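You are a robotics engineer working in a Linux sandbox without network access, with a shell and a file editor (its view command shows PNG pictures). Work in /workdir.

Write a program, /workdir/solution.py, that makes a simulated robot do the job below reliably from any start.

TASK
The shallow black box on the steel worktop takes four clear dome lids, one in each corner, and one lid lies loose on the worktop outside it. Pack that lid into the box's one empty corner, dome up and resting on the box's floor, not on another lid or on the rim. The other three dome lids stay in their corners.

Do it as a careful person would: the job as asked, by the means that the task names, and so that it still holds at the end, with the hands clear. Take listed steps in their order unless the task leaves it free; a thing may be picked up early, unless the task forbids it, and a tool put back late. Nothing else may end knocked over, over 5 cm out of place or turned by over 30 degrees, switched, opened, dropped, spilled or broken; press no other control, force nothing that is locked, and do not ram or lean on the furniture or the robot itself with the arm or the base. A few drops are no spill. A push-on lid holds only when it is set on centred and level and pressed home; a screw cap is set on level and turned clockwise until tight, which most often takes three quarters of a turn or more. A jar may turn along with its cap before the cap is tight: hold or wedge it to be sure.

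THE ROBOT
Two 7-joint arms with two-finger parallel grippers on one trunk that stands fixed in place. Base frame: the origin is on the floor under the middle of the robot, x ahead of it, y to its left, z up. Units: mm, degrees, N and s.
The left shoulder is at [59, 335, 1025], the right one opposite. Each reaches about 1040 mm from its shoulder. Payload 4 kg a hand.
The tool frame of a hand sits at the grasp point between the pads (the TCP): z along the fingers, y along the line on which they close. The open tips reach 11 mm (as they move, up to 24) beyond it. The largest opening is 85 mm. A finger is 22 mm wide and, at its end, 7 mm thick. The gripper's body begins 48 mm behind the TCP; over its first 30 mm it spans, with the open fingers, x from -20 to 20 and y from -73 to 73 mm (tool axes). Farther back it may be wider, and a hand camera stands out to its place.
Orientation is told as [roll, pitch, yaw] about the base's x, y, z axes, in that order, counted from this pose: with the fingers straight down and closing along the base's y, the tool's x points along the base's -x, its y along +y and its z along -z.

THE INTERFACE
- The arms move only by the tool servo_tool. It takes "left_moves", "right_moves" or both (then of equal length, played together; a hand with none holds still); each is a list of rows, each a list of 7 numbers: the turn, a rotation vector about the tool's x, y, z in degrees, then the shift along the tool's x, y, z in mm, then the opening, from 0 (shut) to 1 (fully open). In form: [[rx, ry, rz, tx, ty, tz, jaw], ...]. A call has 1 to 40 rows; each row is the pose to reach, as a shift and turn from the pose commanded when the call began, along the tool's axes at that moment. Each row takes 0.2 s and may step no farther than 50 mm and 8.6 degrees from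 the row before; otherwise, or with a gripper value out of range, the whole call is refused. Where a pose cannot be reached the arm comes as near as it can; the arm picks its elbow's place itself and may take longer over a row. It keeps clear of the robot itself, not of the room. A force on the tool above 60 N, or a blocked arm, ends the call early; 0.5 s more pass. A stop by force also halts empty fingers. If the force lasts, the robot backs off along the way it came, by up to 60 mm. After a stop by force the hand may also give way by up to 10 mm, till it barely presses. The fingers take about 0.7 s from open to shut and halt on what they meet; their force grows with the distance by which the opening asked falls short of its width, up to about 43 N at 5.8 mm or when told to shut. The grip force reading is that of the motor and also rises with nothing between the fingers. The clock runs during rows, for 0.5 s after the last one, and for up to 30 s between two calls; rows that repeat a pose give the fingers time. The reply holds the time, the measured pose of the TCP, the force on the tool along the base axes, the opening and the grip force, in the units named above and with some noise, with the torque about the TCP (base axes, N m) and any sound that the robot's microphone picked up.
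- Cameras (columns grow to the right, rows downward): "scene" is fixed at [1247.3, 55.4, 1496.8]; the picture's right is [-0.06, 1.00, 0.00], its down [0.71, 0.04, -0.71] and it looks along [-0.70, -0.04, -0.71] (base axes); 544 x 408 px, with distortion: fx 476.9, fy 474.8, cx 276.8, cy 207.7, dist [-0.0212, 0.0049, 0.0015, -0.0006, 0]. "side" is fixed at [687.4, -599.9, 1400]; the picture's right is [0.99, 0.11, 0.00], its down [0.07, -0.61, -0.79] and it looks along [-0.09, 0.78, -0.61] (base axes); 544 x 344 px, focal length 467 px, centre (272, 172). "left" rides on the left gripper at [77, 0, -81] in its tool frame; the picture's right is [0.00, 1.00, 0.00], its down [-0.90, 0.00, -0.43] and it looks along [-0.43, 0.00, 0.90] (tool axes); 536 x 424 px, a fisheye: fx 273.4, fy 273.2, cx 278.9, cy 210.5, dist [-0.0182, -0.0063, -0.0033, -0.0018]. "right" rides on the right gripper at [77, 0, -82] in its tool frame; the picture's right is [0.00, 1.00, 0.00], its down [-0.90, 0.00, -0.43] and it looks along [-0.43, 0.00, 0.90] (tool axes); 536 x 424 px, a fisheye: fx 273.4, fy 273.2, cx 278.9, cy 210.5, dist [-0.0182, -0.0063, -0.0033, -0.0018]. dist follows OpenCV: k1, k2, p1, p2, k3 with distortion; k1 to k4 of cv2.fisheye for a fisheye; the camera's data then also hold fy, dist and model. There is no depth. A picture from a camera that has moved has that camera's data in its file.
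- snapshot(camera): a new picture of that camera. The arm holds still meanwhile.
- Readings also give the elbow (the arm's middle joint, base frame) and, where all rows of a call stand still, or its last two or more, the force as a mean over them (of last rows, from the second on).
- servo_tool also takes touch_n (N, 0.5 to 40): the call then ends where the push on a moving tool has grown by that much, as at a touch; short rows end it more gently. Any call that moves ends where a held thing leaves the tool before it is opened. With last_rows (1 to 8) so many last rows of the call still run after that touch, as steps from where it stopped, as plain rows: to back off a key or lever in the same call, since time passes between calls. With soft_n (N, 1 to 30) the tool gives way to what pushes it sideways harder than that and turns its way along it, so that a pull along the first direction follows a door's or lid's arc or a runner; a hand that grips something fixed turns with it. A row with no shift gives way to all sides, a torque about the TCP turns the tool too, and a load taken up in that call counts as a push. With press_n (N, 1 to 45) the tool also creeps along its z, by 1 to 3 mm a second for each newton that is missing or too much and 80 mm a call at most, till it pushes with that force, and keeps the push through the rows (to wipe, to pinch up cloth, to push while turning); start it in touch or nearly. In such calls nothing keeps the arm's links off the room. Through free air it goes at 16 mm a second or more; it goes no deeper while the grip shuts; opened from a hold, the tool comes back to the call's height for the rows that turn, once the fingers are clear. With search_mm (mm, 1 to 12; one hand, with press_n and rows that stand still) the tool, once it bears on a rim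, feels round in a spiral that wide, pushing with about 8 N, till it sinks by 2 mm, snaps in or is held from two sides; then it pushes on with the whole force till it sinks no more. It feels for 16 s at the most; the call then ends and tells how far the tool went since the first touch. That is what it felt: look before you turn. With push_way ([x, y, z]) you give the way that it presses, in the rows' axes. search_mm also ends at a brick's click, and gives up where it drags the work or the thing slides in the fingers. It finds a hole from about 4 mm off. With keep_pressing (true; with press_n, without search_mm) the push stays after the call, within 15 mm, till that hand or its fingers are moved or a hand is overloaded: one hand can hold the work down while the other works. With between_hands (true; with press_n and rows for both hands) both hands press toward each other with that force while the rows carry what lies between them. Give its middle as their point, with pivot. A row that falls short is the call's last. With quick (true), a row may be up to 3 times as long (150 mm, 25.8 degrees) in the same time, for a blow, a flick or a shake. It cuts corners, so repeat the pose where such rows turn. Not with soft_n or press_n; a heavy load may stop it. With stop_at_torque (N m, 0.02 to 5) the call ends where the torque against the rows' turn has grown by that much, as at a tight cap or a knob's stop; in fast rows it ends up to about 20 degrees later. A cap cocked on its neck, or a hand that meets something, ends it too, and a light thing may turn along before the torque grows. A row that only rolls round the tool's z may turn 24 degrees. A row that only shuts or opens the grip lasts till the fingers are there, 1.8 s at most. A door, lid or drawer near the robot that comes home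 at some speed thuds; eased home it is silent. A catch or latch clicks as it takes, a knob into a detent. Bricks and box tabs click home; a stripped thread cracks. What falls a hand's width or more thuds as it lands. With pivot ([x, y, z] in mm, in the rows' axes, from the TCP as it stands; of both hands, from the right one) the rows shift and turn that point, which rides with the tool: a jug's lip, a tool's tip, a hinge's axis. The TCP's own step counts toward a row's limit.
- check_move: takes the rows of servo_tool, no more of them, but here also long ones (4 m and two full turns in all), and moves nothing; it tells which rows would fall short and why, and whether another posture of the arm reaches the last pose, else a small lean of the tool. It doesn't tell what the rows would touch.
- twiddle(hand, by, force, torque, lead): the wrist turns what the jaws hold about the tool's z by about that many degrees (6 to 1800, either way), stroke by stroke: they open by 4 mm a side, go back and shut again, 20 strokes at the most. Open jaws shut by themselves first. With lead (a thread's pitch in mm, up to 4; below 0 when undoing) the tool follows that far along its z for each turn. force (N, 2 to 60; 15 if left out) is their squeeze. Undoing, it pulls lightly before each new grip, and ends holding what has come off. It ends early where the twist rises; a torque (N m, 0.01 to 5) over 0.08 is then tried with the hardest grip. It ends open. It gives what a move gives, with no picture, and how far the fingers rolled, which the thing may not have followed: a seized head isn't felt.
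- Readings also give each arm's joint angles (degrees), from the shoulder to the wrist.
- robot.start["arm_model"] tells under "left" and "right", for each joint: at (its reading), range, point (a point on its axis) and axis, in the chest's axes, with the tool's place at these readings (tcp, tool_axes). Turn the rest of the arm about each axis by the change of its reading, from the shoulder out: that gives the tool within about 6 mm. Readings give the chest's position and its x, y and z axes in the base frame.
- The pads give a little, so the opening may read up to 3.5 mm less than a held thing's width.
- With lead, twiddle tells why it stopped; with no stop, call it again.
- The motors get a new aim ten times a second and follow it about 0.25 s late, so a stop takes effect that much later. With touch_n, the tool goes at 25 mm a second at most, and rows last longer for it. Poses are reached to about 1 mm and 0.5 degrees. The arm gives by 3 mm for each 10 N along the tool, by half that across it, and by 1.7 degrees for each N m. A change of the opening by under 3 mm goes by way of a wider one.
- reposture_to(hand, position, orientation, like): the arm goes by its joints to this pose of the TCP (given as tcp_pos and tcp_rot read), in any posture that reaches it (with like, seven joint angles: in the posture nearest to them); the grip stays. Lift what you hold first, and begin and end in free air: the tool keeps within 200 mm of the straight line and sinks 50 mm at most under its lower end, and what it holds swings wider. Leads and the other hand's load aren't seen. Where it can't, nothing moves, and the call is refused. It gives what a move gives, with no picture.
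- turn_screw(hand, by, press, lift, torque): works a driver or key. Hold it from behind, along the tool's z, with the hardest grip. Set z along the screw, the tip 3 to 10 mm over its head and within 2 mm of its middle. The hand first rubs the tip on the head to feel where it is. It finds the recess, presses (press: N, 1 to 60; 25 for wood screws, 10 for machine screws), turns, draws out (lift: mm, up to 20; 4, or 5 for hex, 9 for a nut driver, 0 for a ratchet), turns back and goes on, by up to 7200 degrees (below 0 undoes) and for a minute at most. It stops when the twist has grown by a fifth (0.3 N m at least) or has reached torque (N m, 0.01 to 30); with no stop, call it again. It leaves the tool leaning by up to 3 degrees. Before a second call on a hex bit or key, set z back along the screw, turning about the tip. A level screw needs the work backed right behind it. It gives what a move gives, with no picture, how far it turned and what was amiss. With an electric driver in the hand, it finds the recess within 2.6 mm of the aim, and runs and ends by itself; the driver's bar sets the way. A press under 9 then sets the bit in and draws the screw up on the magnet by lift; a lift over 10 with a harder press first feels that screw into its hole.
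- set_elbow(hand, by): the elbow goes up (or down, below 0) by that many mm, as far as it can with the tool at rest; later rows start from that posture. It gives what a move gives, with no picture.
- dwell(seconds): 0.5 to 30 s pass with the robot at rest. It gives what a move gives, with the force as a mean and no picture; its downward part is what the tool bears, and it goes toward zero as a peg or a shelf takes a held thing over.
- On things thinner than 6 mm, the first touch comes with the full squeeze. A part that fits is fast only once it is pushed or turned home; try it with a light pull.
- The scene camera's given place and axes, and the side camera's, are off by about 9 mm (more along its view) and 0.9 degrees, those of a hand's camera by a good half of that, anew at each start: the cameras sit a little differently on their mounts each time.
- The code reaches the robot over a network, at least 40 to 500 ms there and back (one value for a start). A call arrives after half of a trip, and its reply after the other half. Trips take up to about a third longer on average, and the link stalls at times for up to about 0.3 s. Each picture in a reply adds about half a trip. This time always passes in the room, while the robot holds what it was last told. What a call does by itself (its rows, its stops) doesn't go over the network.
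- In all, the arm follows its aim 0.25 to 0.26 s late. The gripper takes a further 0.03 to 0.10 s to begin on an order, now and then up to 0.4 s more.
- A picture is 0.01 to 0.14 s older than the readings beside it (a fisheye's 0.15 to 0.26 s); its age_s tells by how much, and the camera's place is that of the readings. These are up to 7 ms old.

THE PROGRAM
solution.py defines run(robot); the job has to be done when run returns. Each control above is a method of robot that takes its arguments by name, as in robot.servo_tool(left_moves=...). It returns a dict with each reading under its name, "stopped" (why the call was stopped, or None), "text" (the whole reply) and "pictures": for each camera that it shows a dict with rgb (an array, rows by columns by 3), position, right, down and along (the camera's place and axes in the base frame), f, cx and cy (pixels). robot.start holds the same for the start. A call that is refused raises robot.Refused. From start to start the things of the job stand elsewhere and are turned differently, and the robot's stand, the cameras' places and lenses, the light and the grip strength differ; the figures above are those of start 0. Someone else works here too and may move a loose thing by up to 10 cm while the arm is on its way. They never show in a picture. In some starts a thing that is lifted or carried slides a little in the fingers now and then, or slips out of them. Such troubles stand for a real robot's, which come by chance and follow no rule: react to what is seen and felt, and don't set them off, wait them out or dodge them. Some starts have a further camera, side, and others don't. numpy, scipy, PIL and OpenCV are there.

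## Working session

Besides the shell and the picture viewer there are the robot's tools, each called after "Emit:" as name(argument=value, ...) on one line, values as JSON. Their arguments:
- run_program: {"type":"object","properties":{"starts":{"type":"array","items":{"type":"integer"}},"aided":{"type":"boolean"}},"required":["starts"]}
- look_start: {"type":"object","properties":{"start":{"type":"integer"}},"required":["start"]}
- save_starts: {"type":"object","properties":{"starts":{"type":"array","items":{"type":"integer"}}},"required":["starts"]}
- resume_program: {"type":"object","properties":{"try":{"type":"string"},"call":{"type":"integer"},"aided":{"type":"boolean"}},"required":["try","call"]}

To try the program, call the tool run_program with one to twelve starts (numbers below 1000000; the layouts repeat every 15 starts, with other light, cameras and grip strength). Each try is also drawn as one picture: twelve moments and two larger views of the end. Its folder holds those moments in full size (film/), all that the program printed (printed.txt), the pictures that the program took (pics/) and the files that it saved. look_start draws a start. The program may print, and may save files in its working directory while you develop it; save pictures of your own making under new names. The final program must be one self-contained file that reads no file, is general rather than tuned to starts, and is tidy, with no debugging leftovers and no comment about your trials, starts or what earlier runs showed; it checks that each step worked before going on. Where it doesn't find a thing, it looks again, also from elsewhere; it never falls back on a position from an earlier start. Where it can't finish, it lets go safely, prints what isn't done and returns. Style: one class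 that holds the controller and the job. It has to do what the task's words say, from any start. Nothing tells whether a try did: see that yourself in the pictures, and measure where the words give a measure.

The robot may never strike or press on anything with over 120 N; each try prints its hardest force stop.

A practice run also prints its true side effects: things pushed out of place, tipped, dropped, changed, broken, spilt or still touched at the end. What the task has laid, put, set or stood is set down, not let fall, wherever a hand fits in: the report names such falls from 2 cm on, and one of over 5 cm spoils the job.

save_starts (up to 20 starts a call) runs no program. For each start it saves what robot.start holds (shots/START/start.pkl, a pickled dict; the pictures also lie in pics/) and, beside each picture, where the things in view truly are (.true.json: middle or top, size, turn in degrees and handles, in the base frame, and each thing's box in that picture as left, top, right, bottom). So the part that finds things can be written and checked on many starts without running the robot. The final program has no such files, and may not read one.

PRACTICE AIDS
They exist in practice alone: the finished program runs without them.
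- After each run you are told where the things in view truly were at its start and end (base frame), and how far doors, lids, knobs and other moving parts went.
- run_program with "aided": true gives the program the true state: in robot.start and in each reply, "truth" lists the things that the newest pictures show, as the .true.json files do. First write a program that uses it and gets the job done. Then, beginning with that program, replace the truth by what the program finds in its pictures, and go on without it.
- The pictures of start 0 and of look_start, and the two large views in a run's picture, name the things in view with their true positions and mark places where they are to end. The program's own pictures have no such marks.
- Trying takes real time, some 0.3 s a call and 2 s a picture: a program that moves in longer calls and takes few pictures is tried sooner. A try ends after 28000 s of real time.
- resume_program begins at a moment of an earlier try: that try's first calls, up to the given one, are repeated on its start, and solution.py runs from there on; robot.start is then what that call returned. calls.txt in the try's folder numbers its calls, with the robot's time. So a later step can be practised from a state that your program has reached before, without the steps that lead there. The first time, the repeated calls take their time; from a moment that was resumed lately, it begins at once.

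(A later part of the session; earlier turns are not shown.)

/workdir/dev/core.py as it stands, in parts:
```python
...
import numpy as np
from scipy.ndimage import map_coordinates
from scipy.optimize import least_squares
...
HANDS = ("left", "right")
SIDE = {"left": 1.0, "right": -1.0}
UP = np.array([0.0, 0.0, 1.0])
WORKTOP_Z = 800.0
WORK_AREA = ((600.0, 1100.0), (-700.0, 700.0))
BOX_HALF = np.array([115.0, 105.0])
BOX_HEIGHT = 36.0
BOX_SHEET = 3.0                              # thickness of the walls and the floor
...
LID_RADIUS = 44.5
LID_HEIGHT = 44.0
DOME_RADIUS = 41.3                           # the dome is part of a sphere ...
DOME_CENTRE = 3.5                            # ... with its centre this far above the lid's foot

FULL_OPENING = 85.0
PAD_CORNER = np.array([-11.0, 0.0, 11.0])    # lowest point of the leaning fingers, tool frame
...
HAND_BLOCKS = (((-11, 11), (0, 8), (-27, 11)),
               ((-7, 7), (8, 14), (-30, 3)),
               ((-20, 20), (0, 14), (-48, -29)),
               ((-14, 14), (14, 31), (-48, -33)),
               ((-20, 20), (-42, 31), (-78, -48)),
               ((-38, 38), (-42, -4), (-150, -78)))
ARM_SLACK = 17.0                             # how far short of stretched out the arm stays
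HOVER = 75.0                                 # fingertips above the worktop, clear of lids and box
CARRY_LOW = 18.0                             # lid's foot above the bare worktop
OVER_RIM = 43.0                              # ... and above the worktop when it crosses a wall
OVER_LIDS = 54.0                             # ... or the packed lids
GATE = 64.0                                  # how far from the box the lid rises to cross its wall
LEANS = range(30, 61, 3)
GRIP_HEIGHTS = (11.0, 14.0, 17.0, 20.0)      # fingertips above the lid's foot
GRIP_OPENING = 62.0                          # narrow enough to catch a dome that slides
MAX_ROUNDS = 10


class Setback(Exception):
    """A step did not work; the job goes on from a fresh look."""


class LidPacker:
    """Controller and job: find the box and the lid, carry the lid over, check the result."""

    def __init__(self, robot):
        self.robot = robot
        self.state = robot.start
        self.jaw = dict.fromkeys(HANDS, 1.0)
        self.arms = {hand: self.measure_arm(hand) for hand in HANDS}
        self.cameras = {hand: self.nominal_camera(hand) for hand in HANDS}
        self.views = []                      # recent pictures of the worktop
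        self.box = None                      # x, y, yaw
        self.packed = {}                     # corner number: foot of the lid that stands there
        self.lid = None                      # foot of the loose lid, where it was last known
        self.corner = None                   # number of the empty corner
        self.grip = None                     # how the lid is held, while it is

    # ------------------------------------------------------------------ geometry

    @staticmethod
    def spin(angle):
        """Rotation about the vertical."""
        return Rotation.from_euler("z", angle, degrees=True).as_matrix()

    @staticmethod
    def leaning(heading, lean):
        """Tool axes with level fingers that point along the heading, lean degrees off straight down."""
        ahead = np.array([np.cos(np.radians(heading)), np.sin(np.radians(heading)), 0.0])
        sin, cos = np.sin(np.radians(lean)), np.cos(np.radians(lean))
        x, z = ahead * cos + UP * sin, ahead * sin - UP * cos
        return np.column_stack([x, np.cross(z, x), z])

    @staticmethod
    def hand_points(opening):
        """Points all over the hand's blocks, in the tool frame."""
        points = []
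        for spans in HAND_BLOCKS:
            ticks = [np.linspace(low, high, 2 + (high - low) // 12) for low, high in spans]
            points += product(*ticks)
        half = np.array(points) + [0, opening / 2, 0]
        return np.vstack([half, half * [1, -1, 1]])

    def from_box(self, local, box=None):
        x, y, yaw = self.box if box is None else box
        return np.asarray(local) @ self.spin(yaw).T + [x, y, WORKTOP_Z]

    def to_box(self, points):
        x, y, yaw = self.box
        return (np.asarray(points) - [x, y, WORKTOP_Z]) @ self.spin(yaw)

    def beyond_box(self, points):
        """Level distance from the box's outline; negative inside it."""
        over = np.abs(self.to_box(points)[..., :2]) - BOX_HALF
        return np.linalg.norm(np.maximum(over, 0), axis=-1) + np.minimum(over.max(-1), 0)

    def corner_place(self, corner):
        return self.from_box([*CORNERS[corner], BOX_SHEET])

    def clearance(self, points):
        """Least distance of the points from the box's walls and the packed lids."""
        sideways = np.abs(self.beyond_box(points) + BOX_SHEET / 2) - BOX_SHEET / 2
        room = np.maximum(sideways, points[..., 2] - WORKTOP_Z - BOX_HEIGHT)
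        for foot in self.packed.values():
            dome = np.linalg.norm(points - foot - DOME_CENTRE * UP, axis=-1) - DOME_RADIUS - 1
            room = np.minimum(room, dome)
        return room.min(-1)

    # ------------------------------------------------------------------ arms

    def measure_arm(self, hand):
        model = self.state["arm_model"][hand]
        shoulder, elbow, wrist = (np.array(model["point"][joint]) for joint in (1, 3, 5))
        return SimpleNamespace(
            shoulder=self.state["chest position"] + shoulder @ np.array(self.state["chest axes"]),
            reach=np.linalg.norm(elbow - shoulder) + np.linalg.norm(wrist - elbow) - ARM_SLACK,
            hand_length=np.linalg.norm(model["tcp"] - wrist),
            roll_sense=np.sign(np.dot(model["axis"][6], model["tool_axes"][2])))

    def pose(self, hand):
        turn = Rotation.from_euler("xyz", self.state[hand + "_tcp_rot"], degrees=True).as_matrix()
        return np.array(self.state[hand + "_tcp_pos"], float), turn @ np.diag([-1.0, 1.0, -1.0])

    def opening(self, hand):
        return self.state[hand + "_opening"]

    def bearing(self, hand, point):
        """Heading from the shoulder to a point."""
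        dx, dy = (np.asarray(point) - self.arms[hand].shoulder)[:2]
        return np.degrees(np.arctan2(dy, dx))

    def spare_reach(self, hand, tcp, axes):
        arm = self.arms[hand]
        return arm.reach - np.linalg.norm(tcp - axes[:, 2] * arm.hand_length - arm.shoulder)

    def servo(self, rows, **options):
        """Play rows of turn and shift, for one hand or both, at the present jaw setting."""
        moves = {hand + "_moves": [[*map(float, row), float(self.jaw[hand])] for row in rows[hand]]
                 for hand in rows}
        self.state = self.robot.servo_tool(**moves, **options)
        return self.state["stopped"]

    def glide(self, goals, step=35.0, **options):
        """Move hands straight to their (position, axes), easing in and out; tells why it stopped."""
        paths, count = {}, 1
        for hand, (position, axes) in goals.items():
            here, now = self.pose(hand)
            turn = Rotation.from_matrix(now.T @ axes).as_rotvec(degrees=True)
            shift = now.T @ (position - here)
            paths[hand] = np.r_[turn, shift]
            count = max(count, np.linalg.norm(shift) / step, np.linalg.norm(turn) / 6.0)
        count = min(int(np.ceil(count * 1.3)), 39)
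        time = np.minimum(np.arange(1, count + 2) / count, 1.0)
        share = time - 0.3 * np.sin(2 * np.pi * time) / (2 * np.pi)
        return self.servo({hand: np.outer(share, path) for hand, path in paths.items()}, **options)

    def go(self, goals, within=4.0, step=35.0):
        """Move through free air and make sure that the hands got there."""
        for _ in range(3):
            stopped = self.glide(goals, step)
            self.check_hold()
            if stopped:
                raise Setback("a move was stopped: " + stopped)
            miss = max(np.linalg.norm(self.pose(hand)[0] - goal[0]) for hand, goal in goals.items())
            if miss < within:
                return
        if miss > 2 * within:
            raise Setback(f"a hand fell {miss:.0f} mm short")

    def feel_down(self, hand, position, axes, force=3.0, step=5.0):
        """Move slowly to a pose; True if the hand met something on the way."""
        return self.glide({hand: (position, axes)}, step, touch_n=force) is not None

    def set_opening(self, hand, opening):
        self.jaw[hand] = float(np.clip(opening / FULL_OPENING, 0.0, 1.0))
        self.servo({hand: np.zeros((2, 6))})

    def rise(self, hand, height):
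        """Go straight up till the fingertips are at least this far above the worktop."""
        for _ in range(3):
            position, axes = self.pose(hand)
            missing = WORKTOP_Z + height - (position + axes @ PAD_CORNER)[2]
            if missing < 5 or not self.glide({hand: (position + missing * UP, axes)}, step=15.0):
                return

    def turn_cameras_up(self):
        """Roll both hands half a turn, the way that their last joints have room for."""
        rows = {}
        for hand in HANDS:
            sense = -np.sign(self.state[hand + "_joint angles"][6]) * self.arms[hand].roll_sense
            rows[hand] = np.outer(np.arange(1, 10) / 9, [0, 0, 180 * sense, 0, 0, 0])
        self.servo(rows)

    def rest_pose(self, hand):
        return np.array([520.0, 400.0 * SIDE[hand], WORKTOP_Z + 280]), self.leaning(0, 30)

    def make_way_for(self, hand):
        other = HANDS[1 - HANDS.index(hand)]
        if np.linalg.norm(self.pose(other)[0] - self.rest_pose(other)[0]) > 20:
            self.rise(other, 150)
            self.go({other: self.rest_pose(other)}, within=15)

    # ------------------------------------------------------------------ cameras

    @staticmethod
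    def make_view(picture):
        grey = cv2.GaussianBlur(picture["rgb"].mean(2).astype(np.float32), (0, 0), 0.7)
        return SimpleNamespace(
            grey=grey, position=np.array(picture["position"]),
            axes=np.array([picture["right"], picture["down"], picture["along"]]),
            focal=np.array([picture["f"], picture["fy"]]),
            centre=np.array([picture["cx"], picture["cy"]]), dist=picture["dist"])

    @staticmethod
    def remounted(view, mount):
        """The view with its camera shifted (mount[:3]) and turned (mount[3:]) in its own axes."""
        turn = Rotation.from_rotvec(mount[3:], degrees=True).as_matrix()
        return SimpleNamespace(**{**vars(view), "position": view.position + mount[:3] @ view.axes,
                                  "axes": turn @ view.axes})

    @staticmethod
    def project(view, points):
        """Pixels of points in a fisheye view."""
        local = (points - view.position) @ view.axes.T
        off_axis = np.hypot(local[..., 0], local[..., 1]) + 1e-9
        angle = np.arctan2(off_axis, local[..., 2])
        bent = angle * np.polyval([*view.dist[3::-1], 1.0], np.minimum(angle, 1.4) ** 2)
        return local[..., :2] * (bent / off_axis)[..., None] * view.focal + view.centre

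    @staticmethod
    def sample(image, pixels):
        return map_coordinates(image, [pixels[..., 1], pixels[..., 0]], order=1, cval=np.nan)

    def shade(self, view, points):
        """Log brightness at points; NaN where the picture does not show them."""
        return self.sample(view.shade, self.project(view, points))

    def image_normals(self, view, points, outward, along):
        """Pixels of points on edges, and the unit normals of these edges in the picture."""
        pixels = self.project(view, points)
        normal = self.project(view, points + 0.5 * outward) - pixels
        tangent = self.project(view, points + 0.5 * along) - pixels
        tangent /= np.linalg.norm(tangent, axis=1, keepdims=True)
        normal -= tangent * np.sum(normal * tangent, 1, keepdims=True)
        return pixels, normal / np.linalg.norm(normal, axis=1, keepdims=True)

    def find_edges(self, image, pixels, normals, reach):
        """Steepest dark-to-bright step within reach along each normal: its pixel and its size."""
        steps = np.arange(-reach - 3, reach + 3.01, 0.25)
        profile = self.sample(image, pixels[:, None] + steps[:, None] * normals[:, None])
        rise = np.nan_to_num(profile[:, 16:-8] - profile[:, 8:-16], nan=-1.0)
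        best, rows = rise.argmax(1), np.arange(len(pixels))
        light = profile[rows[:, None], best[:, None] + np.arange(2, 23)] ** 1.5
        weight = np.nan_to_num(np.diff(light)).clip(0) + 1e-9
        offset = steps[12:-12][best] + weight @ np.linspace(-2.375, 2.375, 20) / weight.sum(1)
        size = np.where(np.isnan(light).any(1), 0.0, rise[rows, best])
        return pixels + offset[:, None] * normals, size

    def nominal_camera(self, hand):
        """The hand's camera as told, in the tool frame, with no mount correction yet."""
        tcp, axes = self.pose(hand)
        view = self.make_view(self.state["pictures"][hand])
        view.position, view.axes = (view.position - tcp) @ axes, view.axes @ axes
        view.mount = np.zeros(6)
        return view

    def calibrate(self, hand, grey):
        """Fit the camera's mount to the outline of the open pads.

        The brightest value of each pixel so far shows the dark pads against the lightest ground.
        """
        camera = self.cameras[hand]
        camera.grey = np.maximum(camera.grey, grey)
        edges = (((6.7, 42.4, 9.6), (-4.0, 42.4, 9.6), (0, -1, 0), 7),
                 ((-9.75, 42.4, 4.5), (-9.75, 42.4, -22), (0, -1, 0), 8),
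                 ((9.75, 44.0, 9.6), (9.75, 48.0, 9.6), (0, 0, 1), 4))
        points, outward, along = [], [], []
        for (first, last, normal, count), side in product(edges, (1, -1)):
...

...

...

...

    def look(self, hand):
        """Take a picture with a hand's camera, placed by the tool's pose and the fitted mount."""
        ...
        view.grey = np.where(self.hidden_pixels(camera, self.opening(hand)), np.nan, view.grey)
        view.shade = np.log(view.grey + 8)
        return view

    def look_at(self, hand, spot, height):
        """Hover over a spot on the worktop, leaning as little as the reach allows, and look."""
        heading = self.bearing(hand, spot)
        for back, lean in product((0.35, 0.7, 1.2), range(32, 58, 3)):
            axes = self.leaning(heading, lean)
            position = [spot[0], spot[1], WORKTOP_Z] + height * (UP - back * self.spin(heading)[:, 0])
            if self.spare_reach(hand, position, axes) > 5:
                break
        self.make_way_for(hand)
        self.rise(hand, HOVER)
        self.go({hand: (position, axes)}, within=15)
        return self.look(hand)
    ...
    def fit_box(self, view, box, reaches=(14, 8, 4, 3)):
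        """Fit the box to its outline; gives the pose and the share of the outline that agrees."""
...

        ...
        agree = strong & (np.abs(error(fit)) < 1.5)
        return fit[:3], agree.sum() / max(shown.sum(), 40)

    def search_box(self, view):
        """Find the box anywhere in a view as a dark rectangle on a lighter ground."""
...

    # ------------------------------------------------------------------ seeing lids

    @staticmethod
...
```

```bash
cd /workdir/dev; cp core.py core_v2.py; python3 -c "import scipy,numpy,cv2,sys;print(scipy.__version__,numpy.__version__,cv2.__version__,sys.version)"
python3 - <<'E'
s=open('core.py').read()
head,tail=s.split("    # ------------------------------------------------------------------ seeing lids\n")
def rep(a,b,n=1):
    global head
    assert head.count(a)==n,(a,head.count(a)); head=head.replace(a,b)
rep("from scipy.ndimage import map_coordinates","from scipy.ndimage import gaussian_filter, map_coordinates")
rep("WORK_AREA = ((600.0, 1100.0), (-700.0, 700.0))","WORK_AREA = ((620.0, 1050.0), (-700.0, 700.0))")
rep("""HOVER = 75.0                                 # fingertips above the worktop, clear of lids and box
CARRY_LOW = 18.0                             # lid's foot above the bare worktop
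OVER_RIM = 43.0                              # ... and above the worktop when it crosses a wall
OVER_LIDS = 54.0                             # ... or the packed lids
GATE = 64.0                                  # how far from the box the lid rises to cross its wall
LEANS = range(30, 61, 3)
GRIP_HEIGHTS = (11.0, 14.0, 17.0, 20.0)      # fingertips above the lid's foot
GRIP_OPENING = 62.0                          # narrow enough to catch a dome that slides
MAX_ROUNDS = 10
""","""LEANS = range(30, 61, 3)
GRIP_HEIGHTS = (11.0, 14.0, 17.0, 20.0)      # fingertips above the lid's foot
GRIP_OPENING = 62.0                          # narrow enough to catch a dome that slides
HOVER = 75.0                                 # fingertips above the lid's foot before they go down
TRAVEL = 110.0                               # fingertips above the worktop on the way somewhere
CARRY_LOW = 18.0                             # the carried lid above the bare worktop
OVER_RIM = 43.0                              # ... and where it crosses a wall
OVER_LIDS = 53.0                             # ... or the packed lids
NEAR_LID = 73.0                              # closer to a packed lid, it has to pass over it
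GATE = 64.0                                  # how far from the box the lid rises to cross its wall
STRIDE = 42.0                                # over the box, the hold is checked this often
MAX_ROUNDS = 16
""")
rep("""        self.lid = None                      # foot of the loose lid, where it was last known
        self.corner = None                   # number of the empty corner
        self.grip = None                     # how the lid is held, while it is
""","""        self.lid = None                      # foot of the loose lid, where it was last known
        self.lid_axis = UP
        self.corner = None                   # number of the empty corner
        self.grip = None                     # how the lid is held, while it is
        self.failed_grips = []
""")
rep("""    def clearance(self, points):
""","""    def from_lids(self, points):
        \"\"\"Level distance from the middle of the nearest packed lid.\"\"\"
        apart = [np.linalg.norm((points - foot)[..., :2], axis=-1) for foot in self.packed.values()]
        return np.min(apart, axis=0)

    def ground(self, points):
        \"\"\"Height of what lies under the points: worktop, box or packed lids.\"\"\"
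        beyond = self.beyond_box(points)
        box = np.select([beyond > 0.7, beyond > -BOX_SHEET - 0.7], [0.0, BOX_HEIGHT], BOX_SHEET)
        apart = self.from_lids(points).clip(HOLE_RADIUS, DOME_RADIUS)
        domes = BOX_SHEET + DOME_CENTRE + np.sqrt(DOME_RADIUS ** 2 - apart ** 2)
        return WORKTOP_Z + np.where(apart < DOME_RADIUS, np.maximum(box, domes), box)

    def clearance(self, points):
""")
rep("LID_HEIGHT = 44.0\n","LID_HEIGHT = 44.0\nHOLE_RADIUS = 12.0\n")
rep("""    @staticmethod
    def hand_points(opening):
        \"\"\"Points all over the hand's blocks, in the tool frame.\"\"\"
        points = []
        for spans in HAND_BLOCKS:
""","""    @staticmethod
    def level_grid(spans, height, cell):
        xs, ys = (np.arange(low, high + 0.1, cell) for low, high in spans)
        return np.stack(np.meshgrid(xs, ys, [height], indexing="ij"), -1)[:, :, 0]

    @staticmethod
    def hand_points(opening, blocks=HAND_BLOCKS):
        \"\"\"Points all over the hand's blocks, in the tool frame.\"\"\"
        points = []
        for spans in blocks:
""")
rep("""        view.shade = np.log(view.grey + 8)
        return view

    def look_at(self, hand, spot, height):
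        \"\"\"Hover over a spot on the worktop, leaning as little as the reach allows, and look.\"\"\"
        heading = self.bearing(hand, spot)
        for back, lean in product((0.35, 0.7, 1.2), range(32, 58, 3)):
            axes = self.leaning(heading, lean)
            position = [spot[0], spot[1], WORKTOP_Z] + height * (UP - back * self.spin(heading)[:, 0])
            if self.spare_reach(hand, position, axes) > 5:
                break
        self.make_way_for(hand)
        self.rise(hand, HOVER)
""","""        return self.developed(view)

    @staticmethod
    def developed(view):
        \"\"\"Add the log brightness, the level of black, and the edges' doubled angles.\"\"\"
        view.shade = np.log(view.grey + 8)
        view.black = np.nanpercentile(view.shade, 75) - 0.9
        down, right = np.nan_to_num(np.gradient(view.shade))
        slope = right + 1j * down
        view.grain = gaussian_filter((slope / (np.abs(slope) + 0.012)) ** 2, 1.2)
        return view

    def look_at(self, spot, height, aside=0.0):
        \"\"\"Hover over a spot on the worktop, leaning as little as the reach allows, and look.\"\"\"
        hand = "left" if spot[1] > 0 else "right"
        heading = self.bearing(hand, spot)
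        for back, lean in product((0.35, 0.7, 1.2), range(32, 58, 3)):
            axes = self.leaning(heading, lean)
            position = self.spin(heading) @ [-back * height, aside, height] + [*spot[:2], WORKTOP_Z]
            if self.spare_reach(hand, position, axes) > 5:
                break
        self.make_way_for(hand)
        self.rise(hand, TRAVEL)
""")
rep("""        return fit[:3], agree.sum() / max(shown.sum(), 40)
""","""        if min(agree[:48].sum(), agree[48:].sum()) < 7:
            return fit[:3], 0.0
        return fit[:3], agree.sum() / shown.sum()
""")
i=head.index("    def search_box(self, view):")
head=head[:i]+'''    def search_box(self, view, yaws):
        """The place and yaw where a dark rectangle on a lighter ground suits the view best."""
        cell = 5.0
        spans = np.add(WORK_AREA, [-170, 170])
        grid = self.level_grid(spans, WORKTOP_Z + 0.7 * BOX_HEIGHT, cell)
        shade = self.shade(view, grid)
        light = np.nan_to_num((shade - np.nanpercentile(shade, 70) + 0.9).clip(-0.35, 0.35))
        patch, guesses = self.level_grid([(-180, 180)] * 2, 0.0, cell), []
        for yaw in yaws:
            outside = (np.abs(patch @ self.spin(yaw))[..., :2] - BOX_HALF).max(-1)
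            inner, outer = (outside > -25) & (outside < -3), (outside > 3) & (outside < 25)
            score = cv2.filter2D(light, -1, outer / outer.sum() - inner / inner.sum())
            guesses.append((score.max(), *grid.reshape(-1, 3)[score.argmax(), :2], yaw))
        return max(guesses)[1:]

    def spot_box(self, view):
        """The box anywhere in a view: its pose, and the share of its outline that agrees."""
        x, y, yaw = self.search_box(view, range(0, 180, 6))
        fits = [self.fit_box(view, (x, y, yaw + turn)) for turn in (0, 90)]
        return max(fits, key=lambda fit: fit[1])

    def follow_box(self, view):
        """Bring the box and the lids in it up to date from a view that shows a part of them."""
        guesses = self.box, self.search_box(view, self.box[2] + np.arange(-30, 31, 5))
        fits = [self.fit_box(view, guess) for guess in guesses]
        box, agreement = max(fits, key=lambda fit: fit[1])
        if agreement > 0.6:
            for corner, foot in self.packed.items():
                foot = self.from_box(self.to_box(foot), box)
                seen = self.dome_near(view, foot, 14, least=0.7)
                self.packed[corner] = foot if seen is None else seen
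            self.box = box

'''
tail='''
    @staticmethod
    def dome_outline(view, centres, axes, count):
        """Unit vectors from the domes' centres to their outlines in a view."""
        to_eye = view.position - centres
        distance = np.linalg.norm(to_eye, axis=-1, keepdims=True)
        to_eye = to_eye / distance
        first = np.cross(to_eye, [1.0, 0.0, 0.0])
        first /= np.linalg.norm(first, axis=-1, keepdims=True)
        second = np.cross(to_eye, first)
        angle = np.arange(count)[:, None] * 2 * np.pi / count
        near = (DOME_RADIUS / distance)[..., None]
        spokes = first[..., None, :] * np.cos(angle) + second[..., None, :] * np.sin(angle)
        spokes = spokes * np.sqrt(1 - near ** 2) + to_eye[..., None, :] * near
        spokes -= np.minimum(spokes @ axes[..., None], 0) * axes[..., None, :]
        return spokes / np.linalg.norm(spokes, axis=-1, keepdims=True)

    def dome_score(self, view, feet, axes=UP, count=32):
        """How well a clear dome on each foot explains the view, up to about 1.

        Edges run along its outline, which is darker than the steel or lighter than the black box.
        """
        if len(feet) > 4000:
            halves = (np.array_split(part, 2) for part in np.broadcast_arrays(feet, axes))
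            return np.concatenate([self.dome_score(view, *half) for half in zip(*halves)])
        centres = feet + DOME_CENTRE * axes
        spokes = self.dome_outline(view, centres, axes, count)
        inside, band, outside = (self.shade(view, centres[:, None] + radius * spokes)
                                 for radius in (30.0, 39.0, 47.5))
        dark_band = np.minimum(outside - band, 2 * (inside - band)) / 0.08
        dark_band[np.abs(outside - inside) > 0.45] = 0.0
        light_band = np.minimum((band - outside) / 0.4, (band - inside) / 0.08)
        banded = np.where(outside < view.black, light_band, dark_band).clip(-1, 1)
        pixels = self.project(view, centres[:, None] + (DOME_RADIUS - 0.5) * spokes)
        tangent = np.angle((np.roll(pixels, 1, 1) - np.roll(pixels, -1, 1)) @ [1, 1j])
        aligned = -np.real(self.sample(view.grain, pixels) * np.exp(-2j * tangent))
        fit = (banded + 3 * aligned) / 2.8
        return np.nansum(fit, 1) / np.maximum(np.isfinite(fit).sum(1), 0.7 * count)

    def dome_edges(self, view, foot, axis, reach):
        """The misfit between a dome and the edges near its outline, as a function of its foot."""
        centre = foot + DOME_CENTRE * axis
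        spokes = self.dome_outline(view, centre, axis, 90)
        rim = centre + DOME_RADIUS * spokes
        along = np.roll(spokes, 1, 0) - np.roll(spokes, -1, 0)
        pixels, normals = self.image_normals(view, rim, spokes, along)
        normals[self.shade(view, centre + 47.5 * spokes) < view.black] *= -1
        scale = view.focal[0] / np.linalg.norm(view.position - centre)
        found, size = self.find_edges(view.grey, pixels, normals, max(1.0, np.round(reach * scale)))
        weight = np.where(spokes @ axis > 0.05, 2.0, 0.6) * (size > 2.0)
        return lambda trial: weight * self.across(view, rim + trial - foot, found, normals)

    def fit_dome(self, views, start, axis=UP, height_slack=0.01):
        """Refine a lid's foot on the sharp outer edge of its dome."""
        foot = start
        for reach in (3.0, 2.0, 1.2):
            misfits = [self.dome_edges(view, foot, axis, reach) for view in views]
            misfits.append(lambda trial: (trial - start) / [10, 10, height_slack])
            foot = least_squares(lambda trial: np.concatenate([each(trial) for each in misfits]),
                                 foot, loss="soft_l1").x
        return foot

    def dome_near(self, view, foot, span, least, axis=UP):
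        """The lid within span of a foot, at that height; None if none scores at least so much."""
        spans = np.add.outer(foot[:2], [-span, span])
        feet = self.level_grid(spans, foot[2], 2.0 if span < 30 else 3.0).reshape(-1, 3)
        best = self.fit_dome([view], feet[self.dome_score(view, feet, axis).argmax()], axis)
        return best if self.dome_score(view, best[None], axis)[0] > least else None

    def resting_poses(self, place, span, cell=3.0):
        """Feet and axes of a lid at rest all round a place: flat, or leaning on the box or a lid."""
        margin = int(LID_RADIUS / cell) + 1
        spans = np.add.outer(place[:2], np.multiply([-1, 1], span + margin * cell))
        feet = self.level_grid(spans, np.inf, cell)
        ground, axes = self.ground(feet * [1, 1, 0]), np.zeros_like(feet)
        angles = np.radians(np.arange(0, 360, 4))
        skirt = LID_RADIUS * np.c_[np.cos(angles), np.sin(angles), 0 * angles]
        for tilt, way in [(0, 0), *product(range(10, 46, 7), range(0, 360, 15))]:
            turn = Rotation.from_rotvec(tilt * self.spin(self.box[2] + way)[:, 0], degrees=True)
            height = np.max([np.roll(ground, -np.round(point[:2] / cell).astype(int), (0, 1))
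                             - point[2] for point in turn.apply(skirt)], axis=0)
            lower = height < feet[..., 2] - 0.3
            feet[lower, 2], axes[lower] = height[lower], turn.apply(UP)
        inner = (slice(margin, -margin),) * 2
        free = self.from_lids(feet[inner]) > 30
        return feet[inner][free], axes[inner][free]

    # ------------------------------------------------------------------ looking for things

    def surveys(self):
        """Pairs of views of the worktop, each from new places."""
        for x, y, height in ((690, 230, 280), (740, 140, 200), (720, 420, 220), (640, 320, 330)):
            for hand in HANDS:
                self.rise(hand, TRAVEL)
            self.go({hand: (np.array([x, y * SIDE[hand], WORKTOP_Z + height]), self.leaning(0, 40))
                     for hand in HANDS}, within=15)
            self.views = [self.look(hand) for hand in HANDS]
            yield self.views

    def inspect_box(self):
        """Look at the box from above and note which corners hold a lid."""
        if self.box is not None and self.view_box_from_above():
            return
        for views in self.surveys():
            box, agreement = max(map(self.spot_box, views), key=lambda fit: fit[1])
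            if agreement > 0.45:
                self.box = box
                if self.view_box_from_above():
                    return
        raise Setback("the box with its three lids was not found")

    def view_box_from_above(self):
        for height, aside in ((220, 0), (200, 70), (260, -70)):
            view = self.look_at(self.box, height, aside)
            box, agreement = self.spot_box(view)
            if agreement > 0.6:
                self.box = box
                feet = [self.packed_lid(view, corner) for corner in range(4)]
                self.packed = {corner: foot for corner, foot in enumerate(feet) if foot is not None}
                if len(self.packed) >= 3:
                    return True
        return False

    def packed_lid(self, view, corner):
        """The foot of the lid that stands dome up on the floor of a corner, or None."""
        foot = self.dome_near(view, self.corner_place(corner), 22, least=0.55)
        if foot is None or self.beyond_box(foot) > 3 - BOX_SHEET - LID_RADIUS:
            return None
        return foot

    def find_loose_lid(self):
        """Find the lid: where it last was, on the open worktop, or else on the box."""
        if self.lid is not None and self.confirm_lid(self.lid):
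            return
        if self.try_views(self.views) or any(map(self.try_views, self.surveys())):
            return
        if not self.confirm_lid(self.from_box([0, 0, 0])):
            raise Setback("the loose lid was not found")

    def try_views(self, views):
        """Take a closer look at the likeliest places for the lid in these views."""
        self.views, guesses = [], []
        feet = self.level_grid(WORK_AREA, WORKTOP_Z, 4.0).reshape(-1, 3)
        feet = feet[self.beyond_box(feet) > LID_RADIUS - 8]
        for view in views:
            best = self.fit_dome([view], feet[self.dome_score(view, feet).argmax()])
            guesses.append((self.dome_score(view, best[None])[0], best))
        guesses.sort(key=lambda guess: -guess[0])
        return any(self.confirm_lid(foot) for score, foot in guesses if score > 0.4)

    def confirm_lid(self, place):
        """Look at a place from two sides; True if both views show the lid in the same pose."""
        views = [self.look_at(place, 170, aside) for aside in (-45, 45)]
        feet, axes = self.resting_poses(place, 140)
        best = sum(self.dome_score(view, feet, axes) for view in views).argmax()
        axis, raised = axes[best], feet[best, 2] > WORKTOP_Z + BOX_SHEET
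        foot = self.fit_dome(views, feet[best], axis, 4.0 if raised else 0.01)
        found = min(self.dome_score(view, foot[None], axis)[0] for view in views) > 0.45
        self.lid, self.lid_axis = (foot, axis) if found else (None, UP)
        return found

    # ------------------------------------------------------------------ planning

    def free_place(self):
        """The foot in the empty corner that keeps the widest gap to the walls and the other lids."""
        shifts = self.level_grid([(-12, 12)] * 2, 0.0, 0.5).reshape(-1, 3)
        feet = self.corner_place(self.corner) + shifts
        gap = np.minimum(-self.beyond_box(feet) - BOX_SHEET, self.from_lids(feet) - LID_RADIUS)
        return feet[np.argmax(gap - 0.05 * np.linalg.norm(shifts, axis=1))]

    def grip_pose(self, foot, heading, grip):
        """Tool pose that puts the fingers' lowest corners at the grip's height beside a lid."""
        axes = self.leaning(heading, grip.lean)
        return foot + grip.height * UP - axes @ PAD_CORNER, axes

    def headings(self, grip, foot):
        """The headings from which the grip reaches a lid there and can rise with it."""
        own = 5 * round(self.bearing(grip.hand, foot) / 5)
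        for heading in range(own - 55, own + 56, 5):
            tcp, axes = self.grip_pose(foot, heading, grip)
            if min(self.spare_reach(grip.hand, tcp + lift * UP, axes) for lift in (0, 60)) > 0:
                yield heading

    def best_heading(self, grip, foot, enough, axis=UP):
        """The heading nearest to the arm's own with enough room for the open hand, and its room."""
        points = self.hand_points(FULL_OPENING - 2)
        pads = self.hand_points(FULL_OPENING - 2, HAND_BLOCKS[:1])
        own, options = self.bearing(grip.hand, foot), []
        for heading in self.headings(grip, foot):
            tcp, axes = self.grip_pose(foot, heading, grip)
            over_skirt = ((tcp + pads @ axes.T - foot) @ axis).min() - DOME_CENTRE
            options.append((heading, min(self.clearance(tcp + points @ axes.T), 2 * over_skirt)))
        return max(options, default=(None, -np.inf),
                   key=lambda option: min(option[1], enough) - 0.03 * abs(option[0] - own))

    def grip_worth(self, grip, foot, axis=UP):
        """How well a grip suits a lid there: roomy, low on the dome, upright and not yet failed."""
        heading, room = self.best_heading(grip, foot, 7, axis)
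        if heading is None:
            return -np.inf
        failures = sum(failed.hand == grip.hand and abs(failed.lean - grip.lean) < 6
                       for failed in self.failed_grips)
        return (min(room, 7) - 20 * (room < 1) - 0.12 * grip.lean - 0.25 * grip.height
                - 0.03 * abs(heading - self.bearing(grip.hand, foot)) - 1.5 * failures)

    def grips(self):
        return [SimpleNamespace(hand=hand, lean=lean, height=height, spot=None)
                for hand, lean, height in product(HANDS, LEANS, GRIP_HEIGHTS)]

    def can_pick(self, grip):
        return self.best_heading(grip, self.lid, 15, self.lid_axis)[1] > 2

    def best_grip(self, place):
        """The best grip that can take the lid from where it is to a place, or None."""
        worths = [(min(self.grip_worth(grip, place), self.grip_worth(grip, self.lid, self.lid_axis)),
                   grip) for grip in self.grips() if self.can_pick(grip)]
        worth, grip = max(worths, key=lambda option: option[0], default=(-np.inf, None))
        return grip if np.isfinite(worth) else None

    def relay_spot(self, grip):
        """A place on the worktop, between the lid and the box, from where this grip can go on."""
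        for spot in np.linspace(self.lid, self.from_box([0, 0, 0]), 40)[2:]:
            if self.beyond_box(spot) < 95:
                break
            tcp, axes = self.grip_pose(spot, self.bearing(grip.hand, spot), grip)
            if self.spare_reach(grip.hand, tcp + 60 * UP, axes) > 10:
                return spot
        return None

    def plan_grip(self):
        """Choose hand, lean and grip height: for the corner, or for a spot on the worktop first."""
        place = self.free_place()
        if self.lid[2] > WORKTOP_Z + 1 and self.beyond_box(self.lid) > 0:
            spots = [self.beside_box(self.lid)]
        else:
            direct, spots = self.best_grip(place), []
            least = -np.inf if direct is None else self.grip_worth(direct, place) + 2.5
            for grip in sorted(self.grips(), key=lambda grip: -self.grip_worth(grip, place)):
                if self.grip_worth(grip, place) > least and not self.can_pick(grip):
                    spots.append(self.relay_spot(grip))
            spots.append(None if direct is not None else self.beside_box(self.lid))
        for spot in spots:
            grip = self.best_grip(place if spot is None else spot)
            if grip is not None:
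                grip.spot = spot
                return grip
        raise Setback("no hand reaches both the lid and a place for it")
'''
open('part1.py','w').write(head+"    # ------------------------------------------------------------------ seeing lids\n"+tail)
E
```

```text
1.16.1 2.3.5 4.12.0 3.13.15 (main, Aug  5 2026, 12:25:43) [GCC 15.3.0]
```

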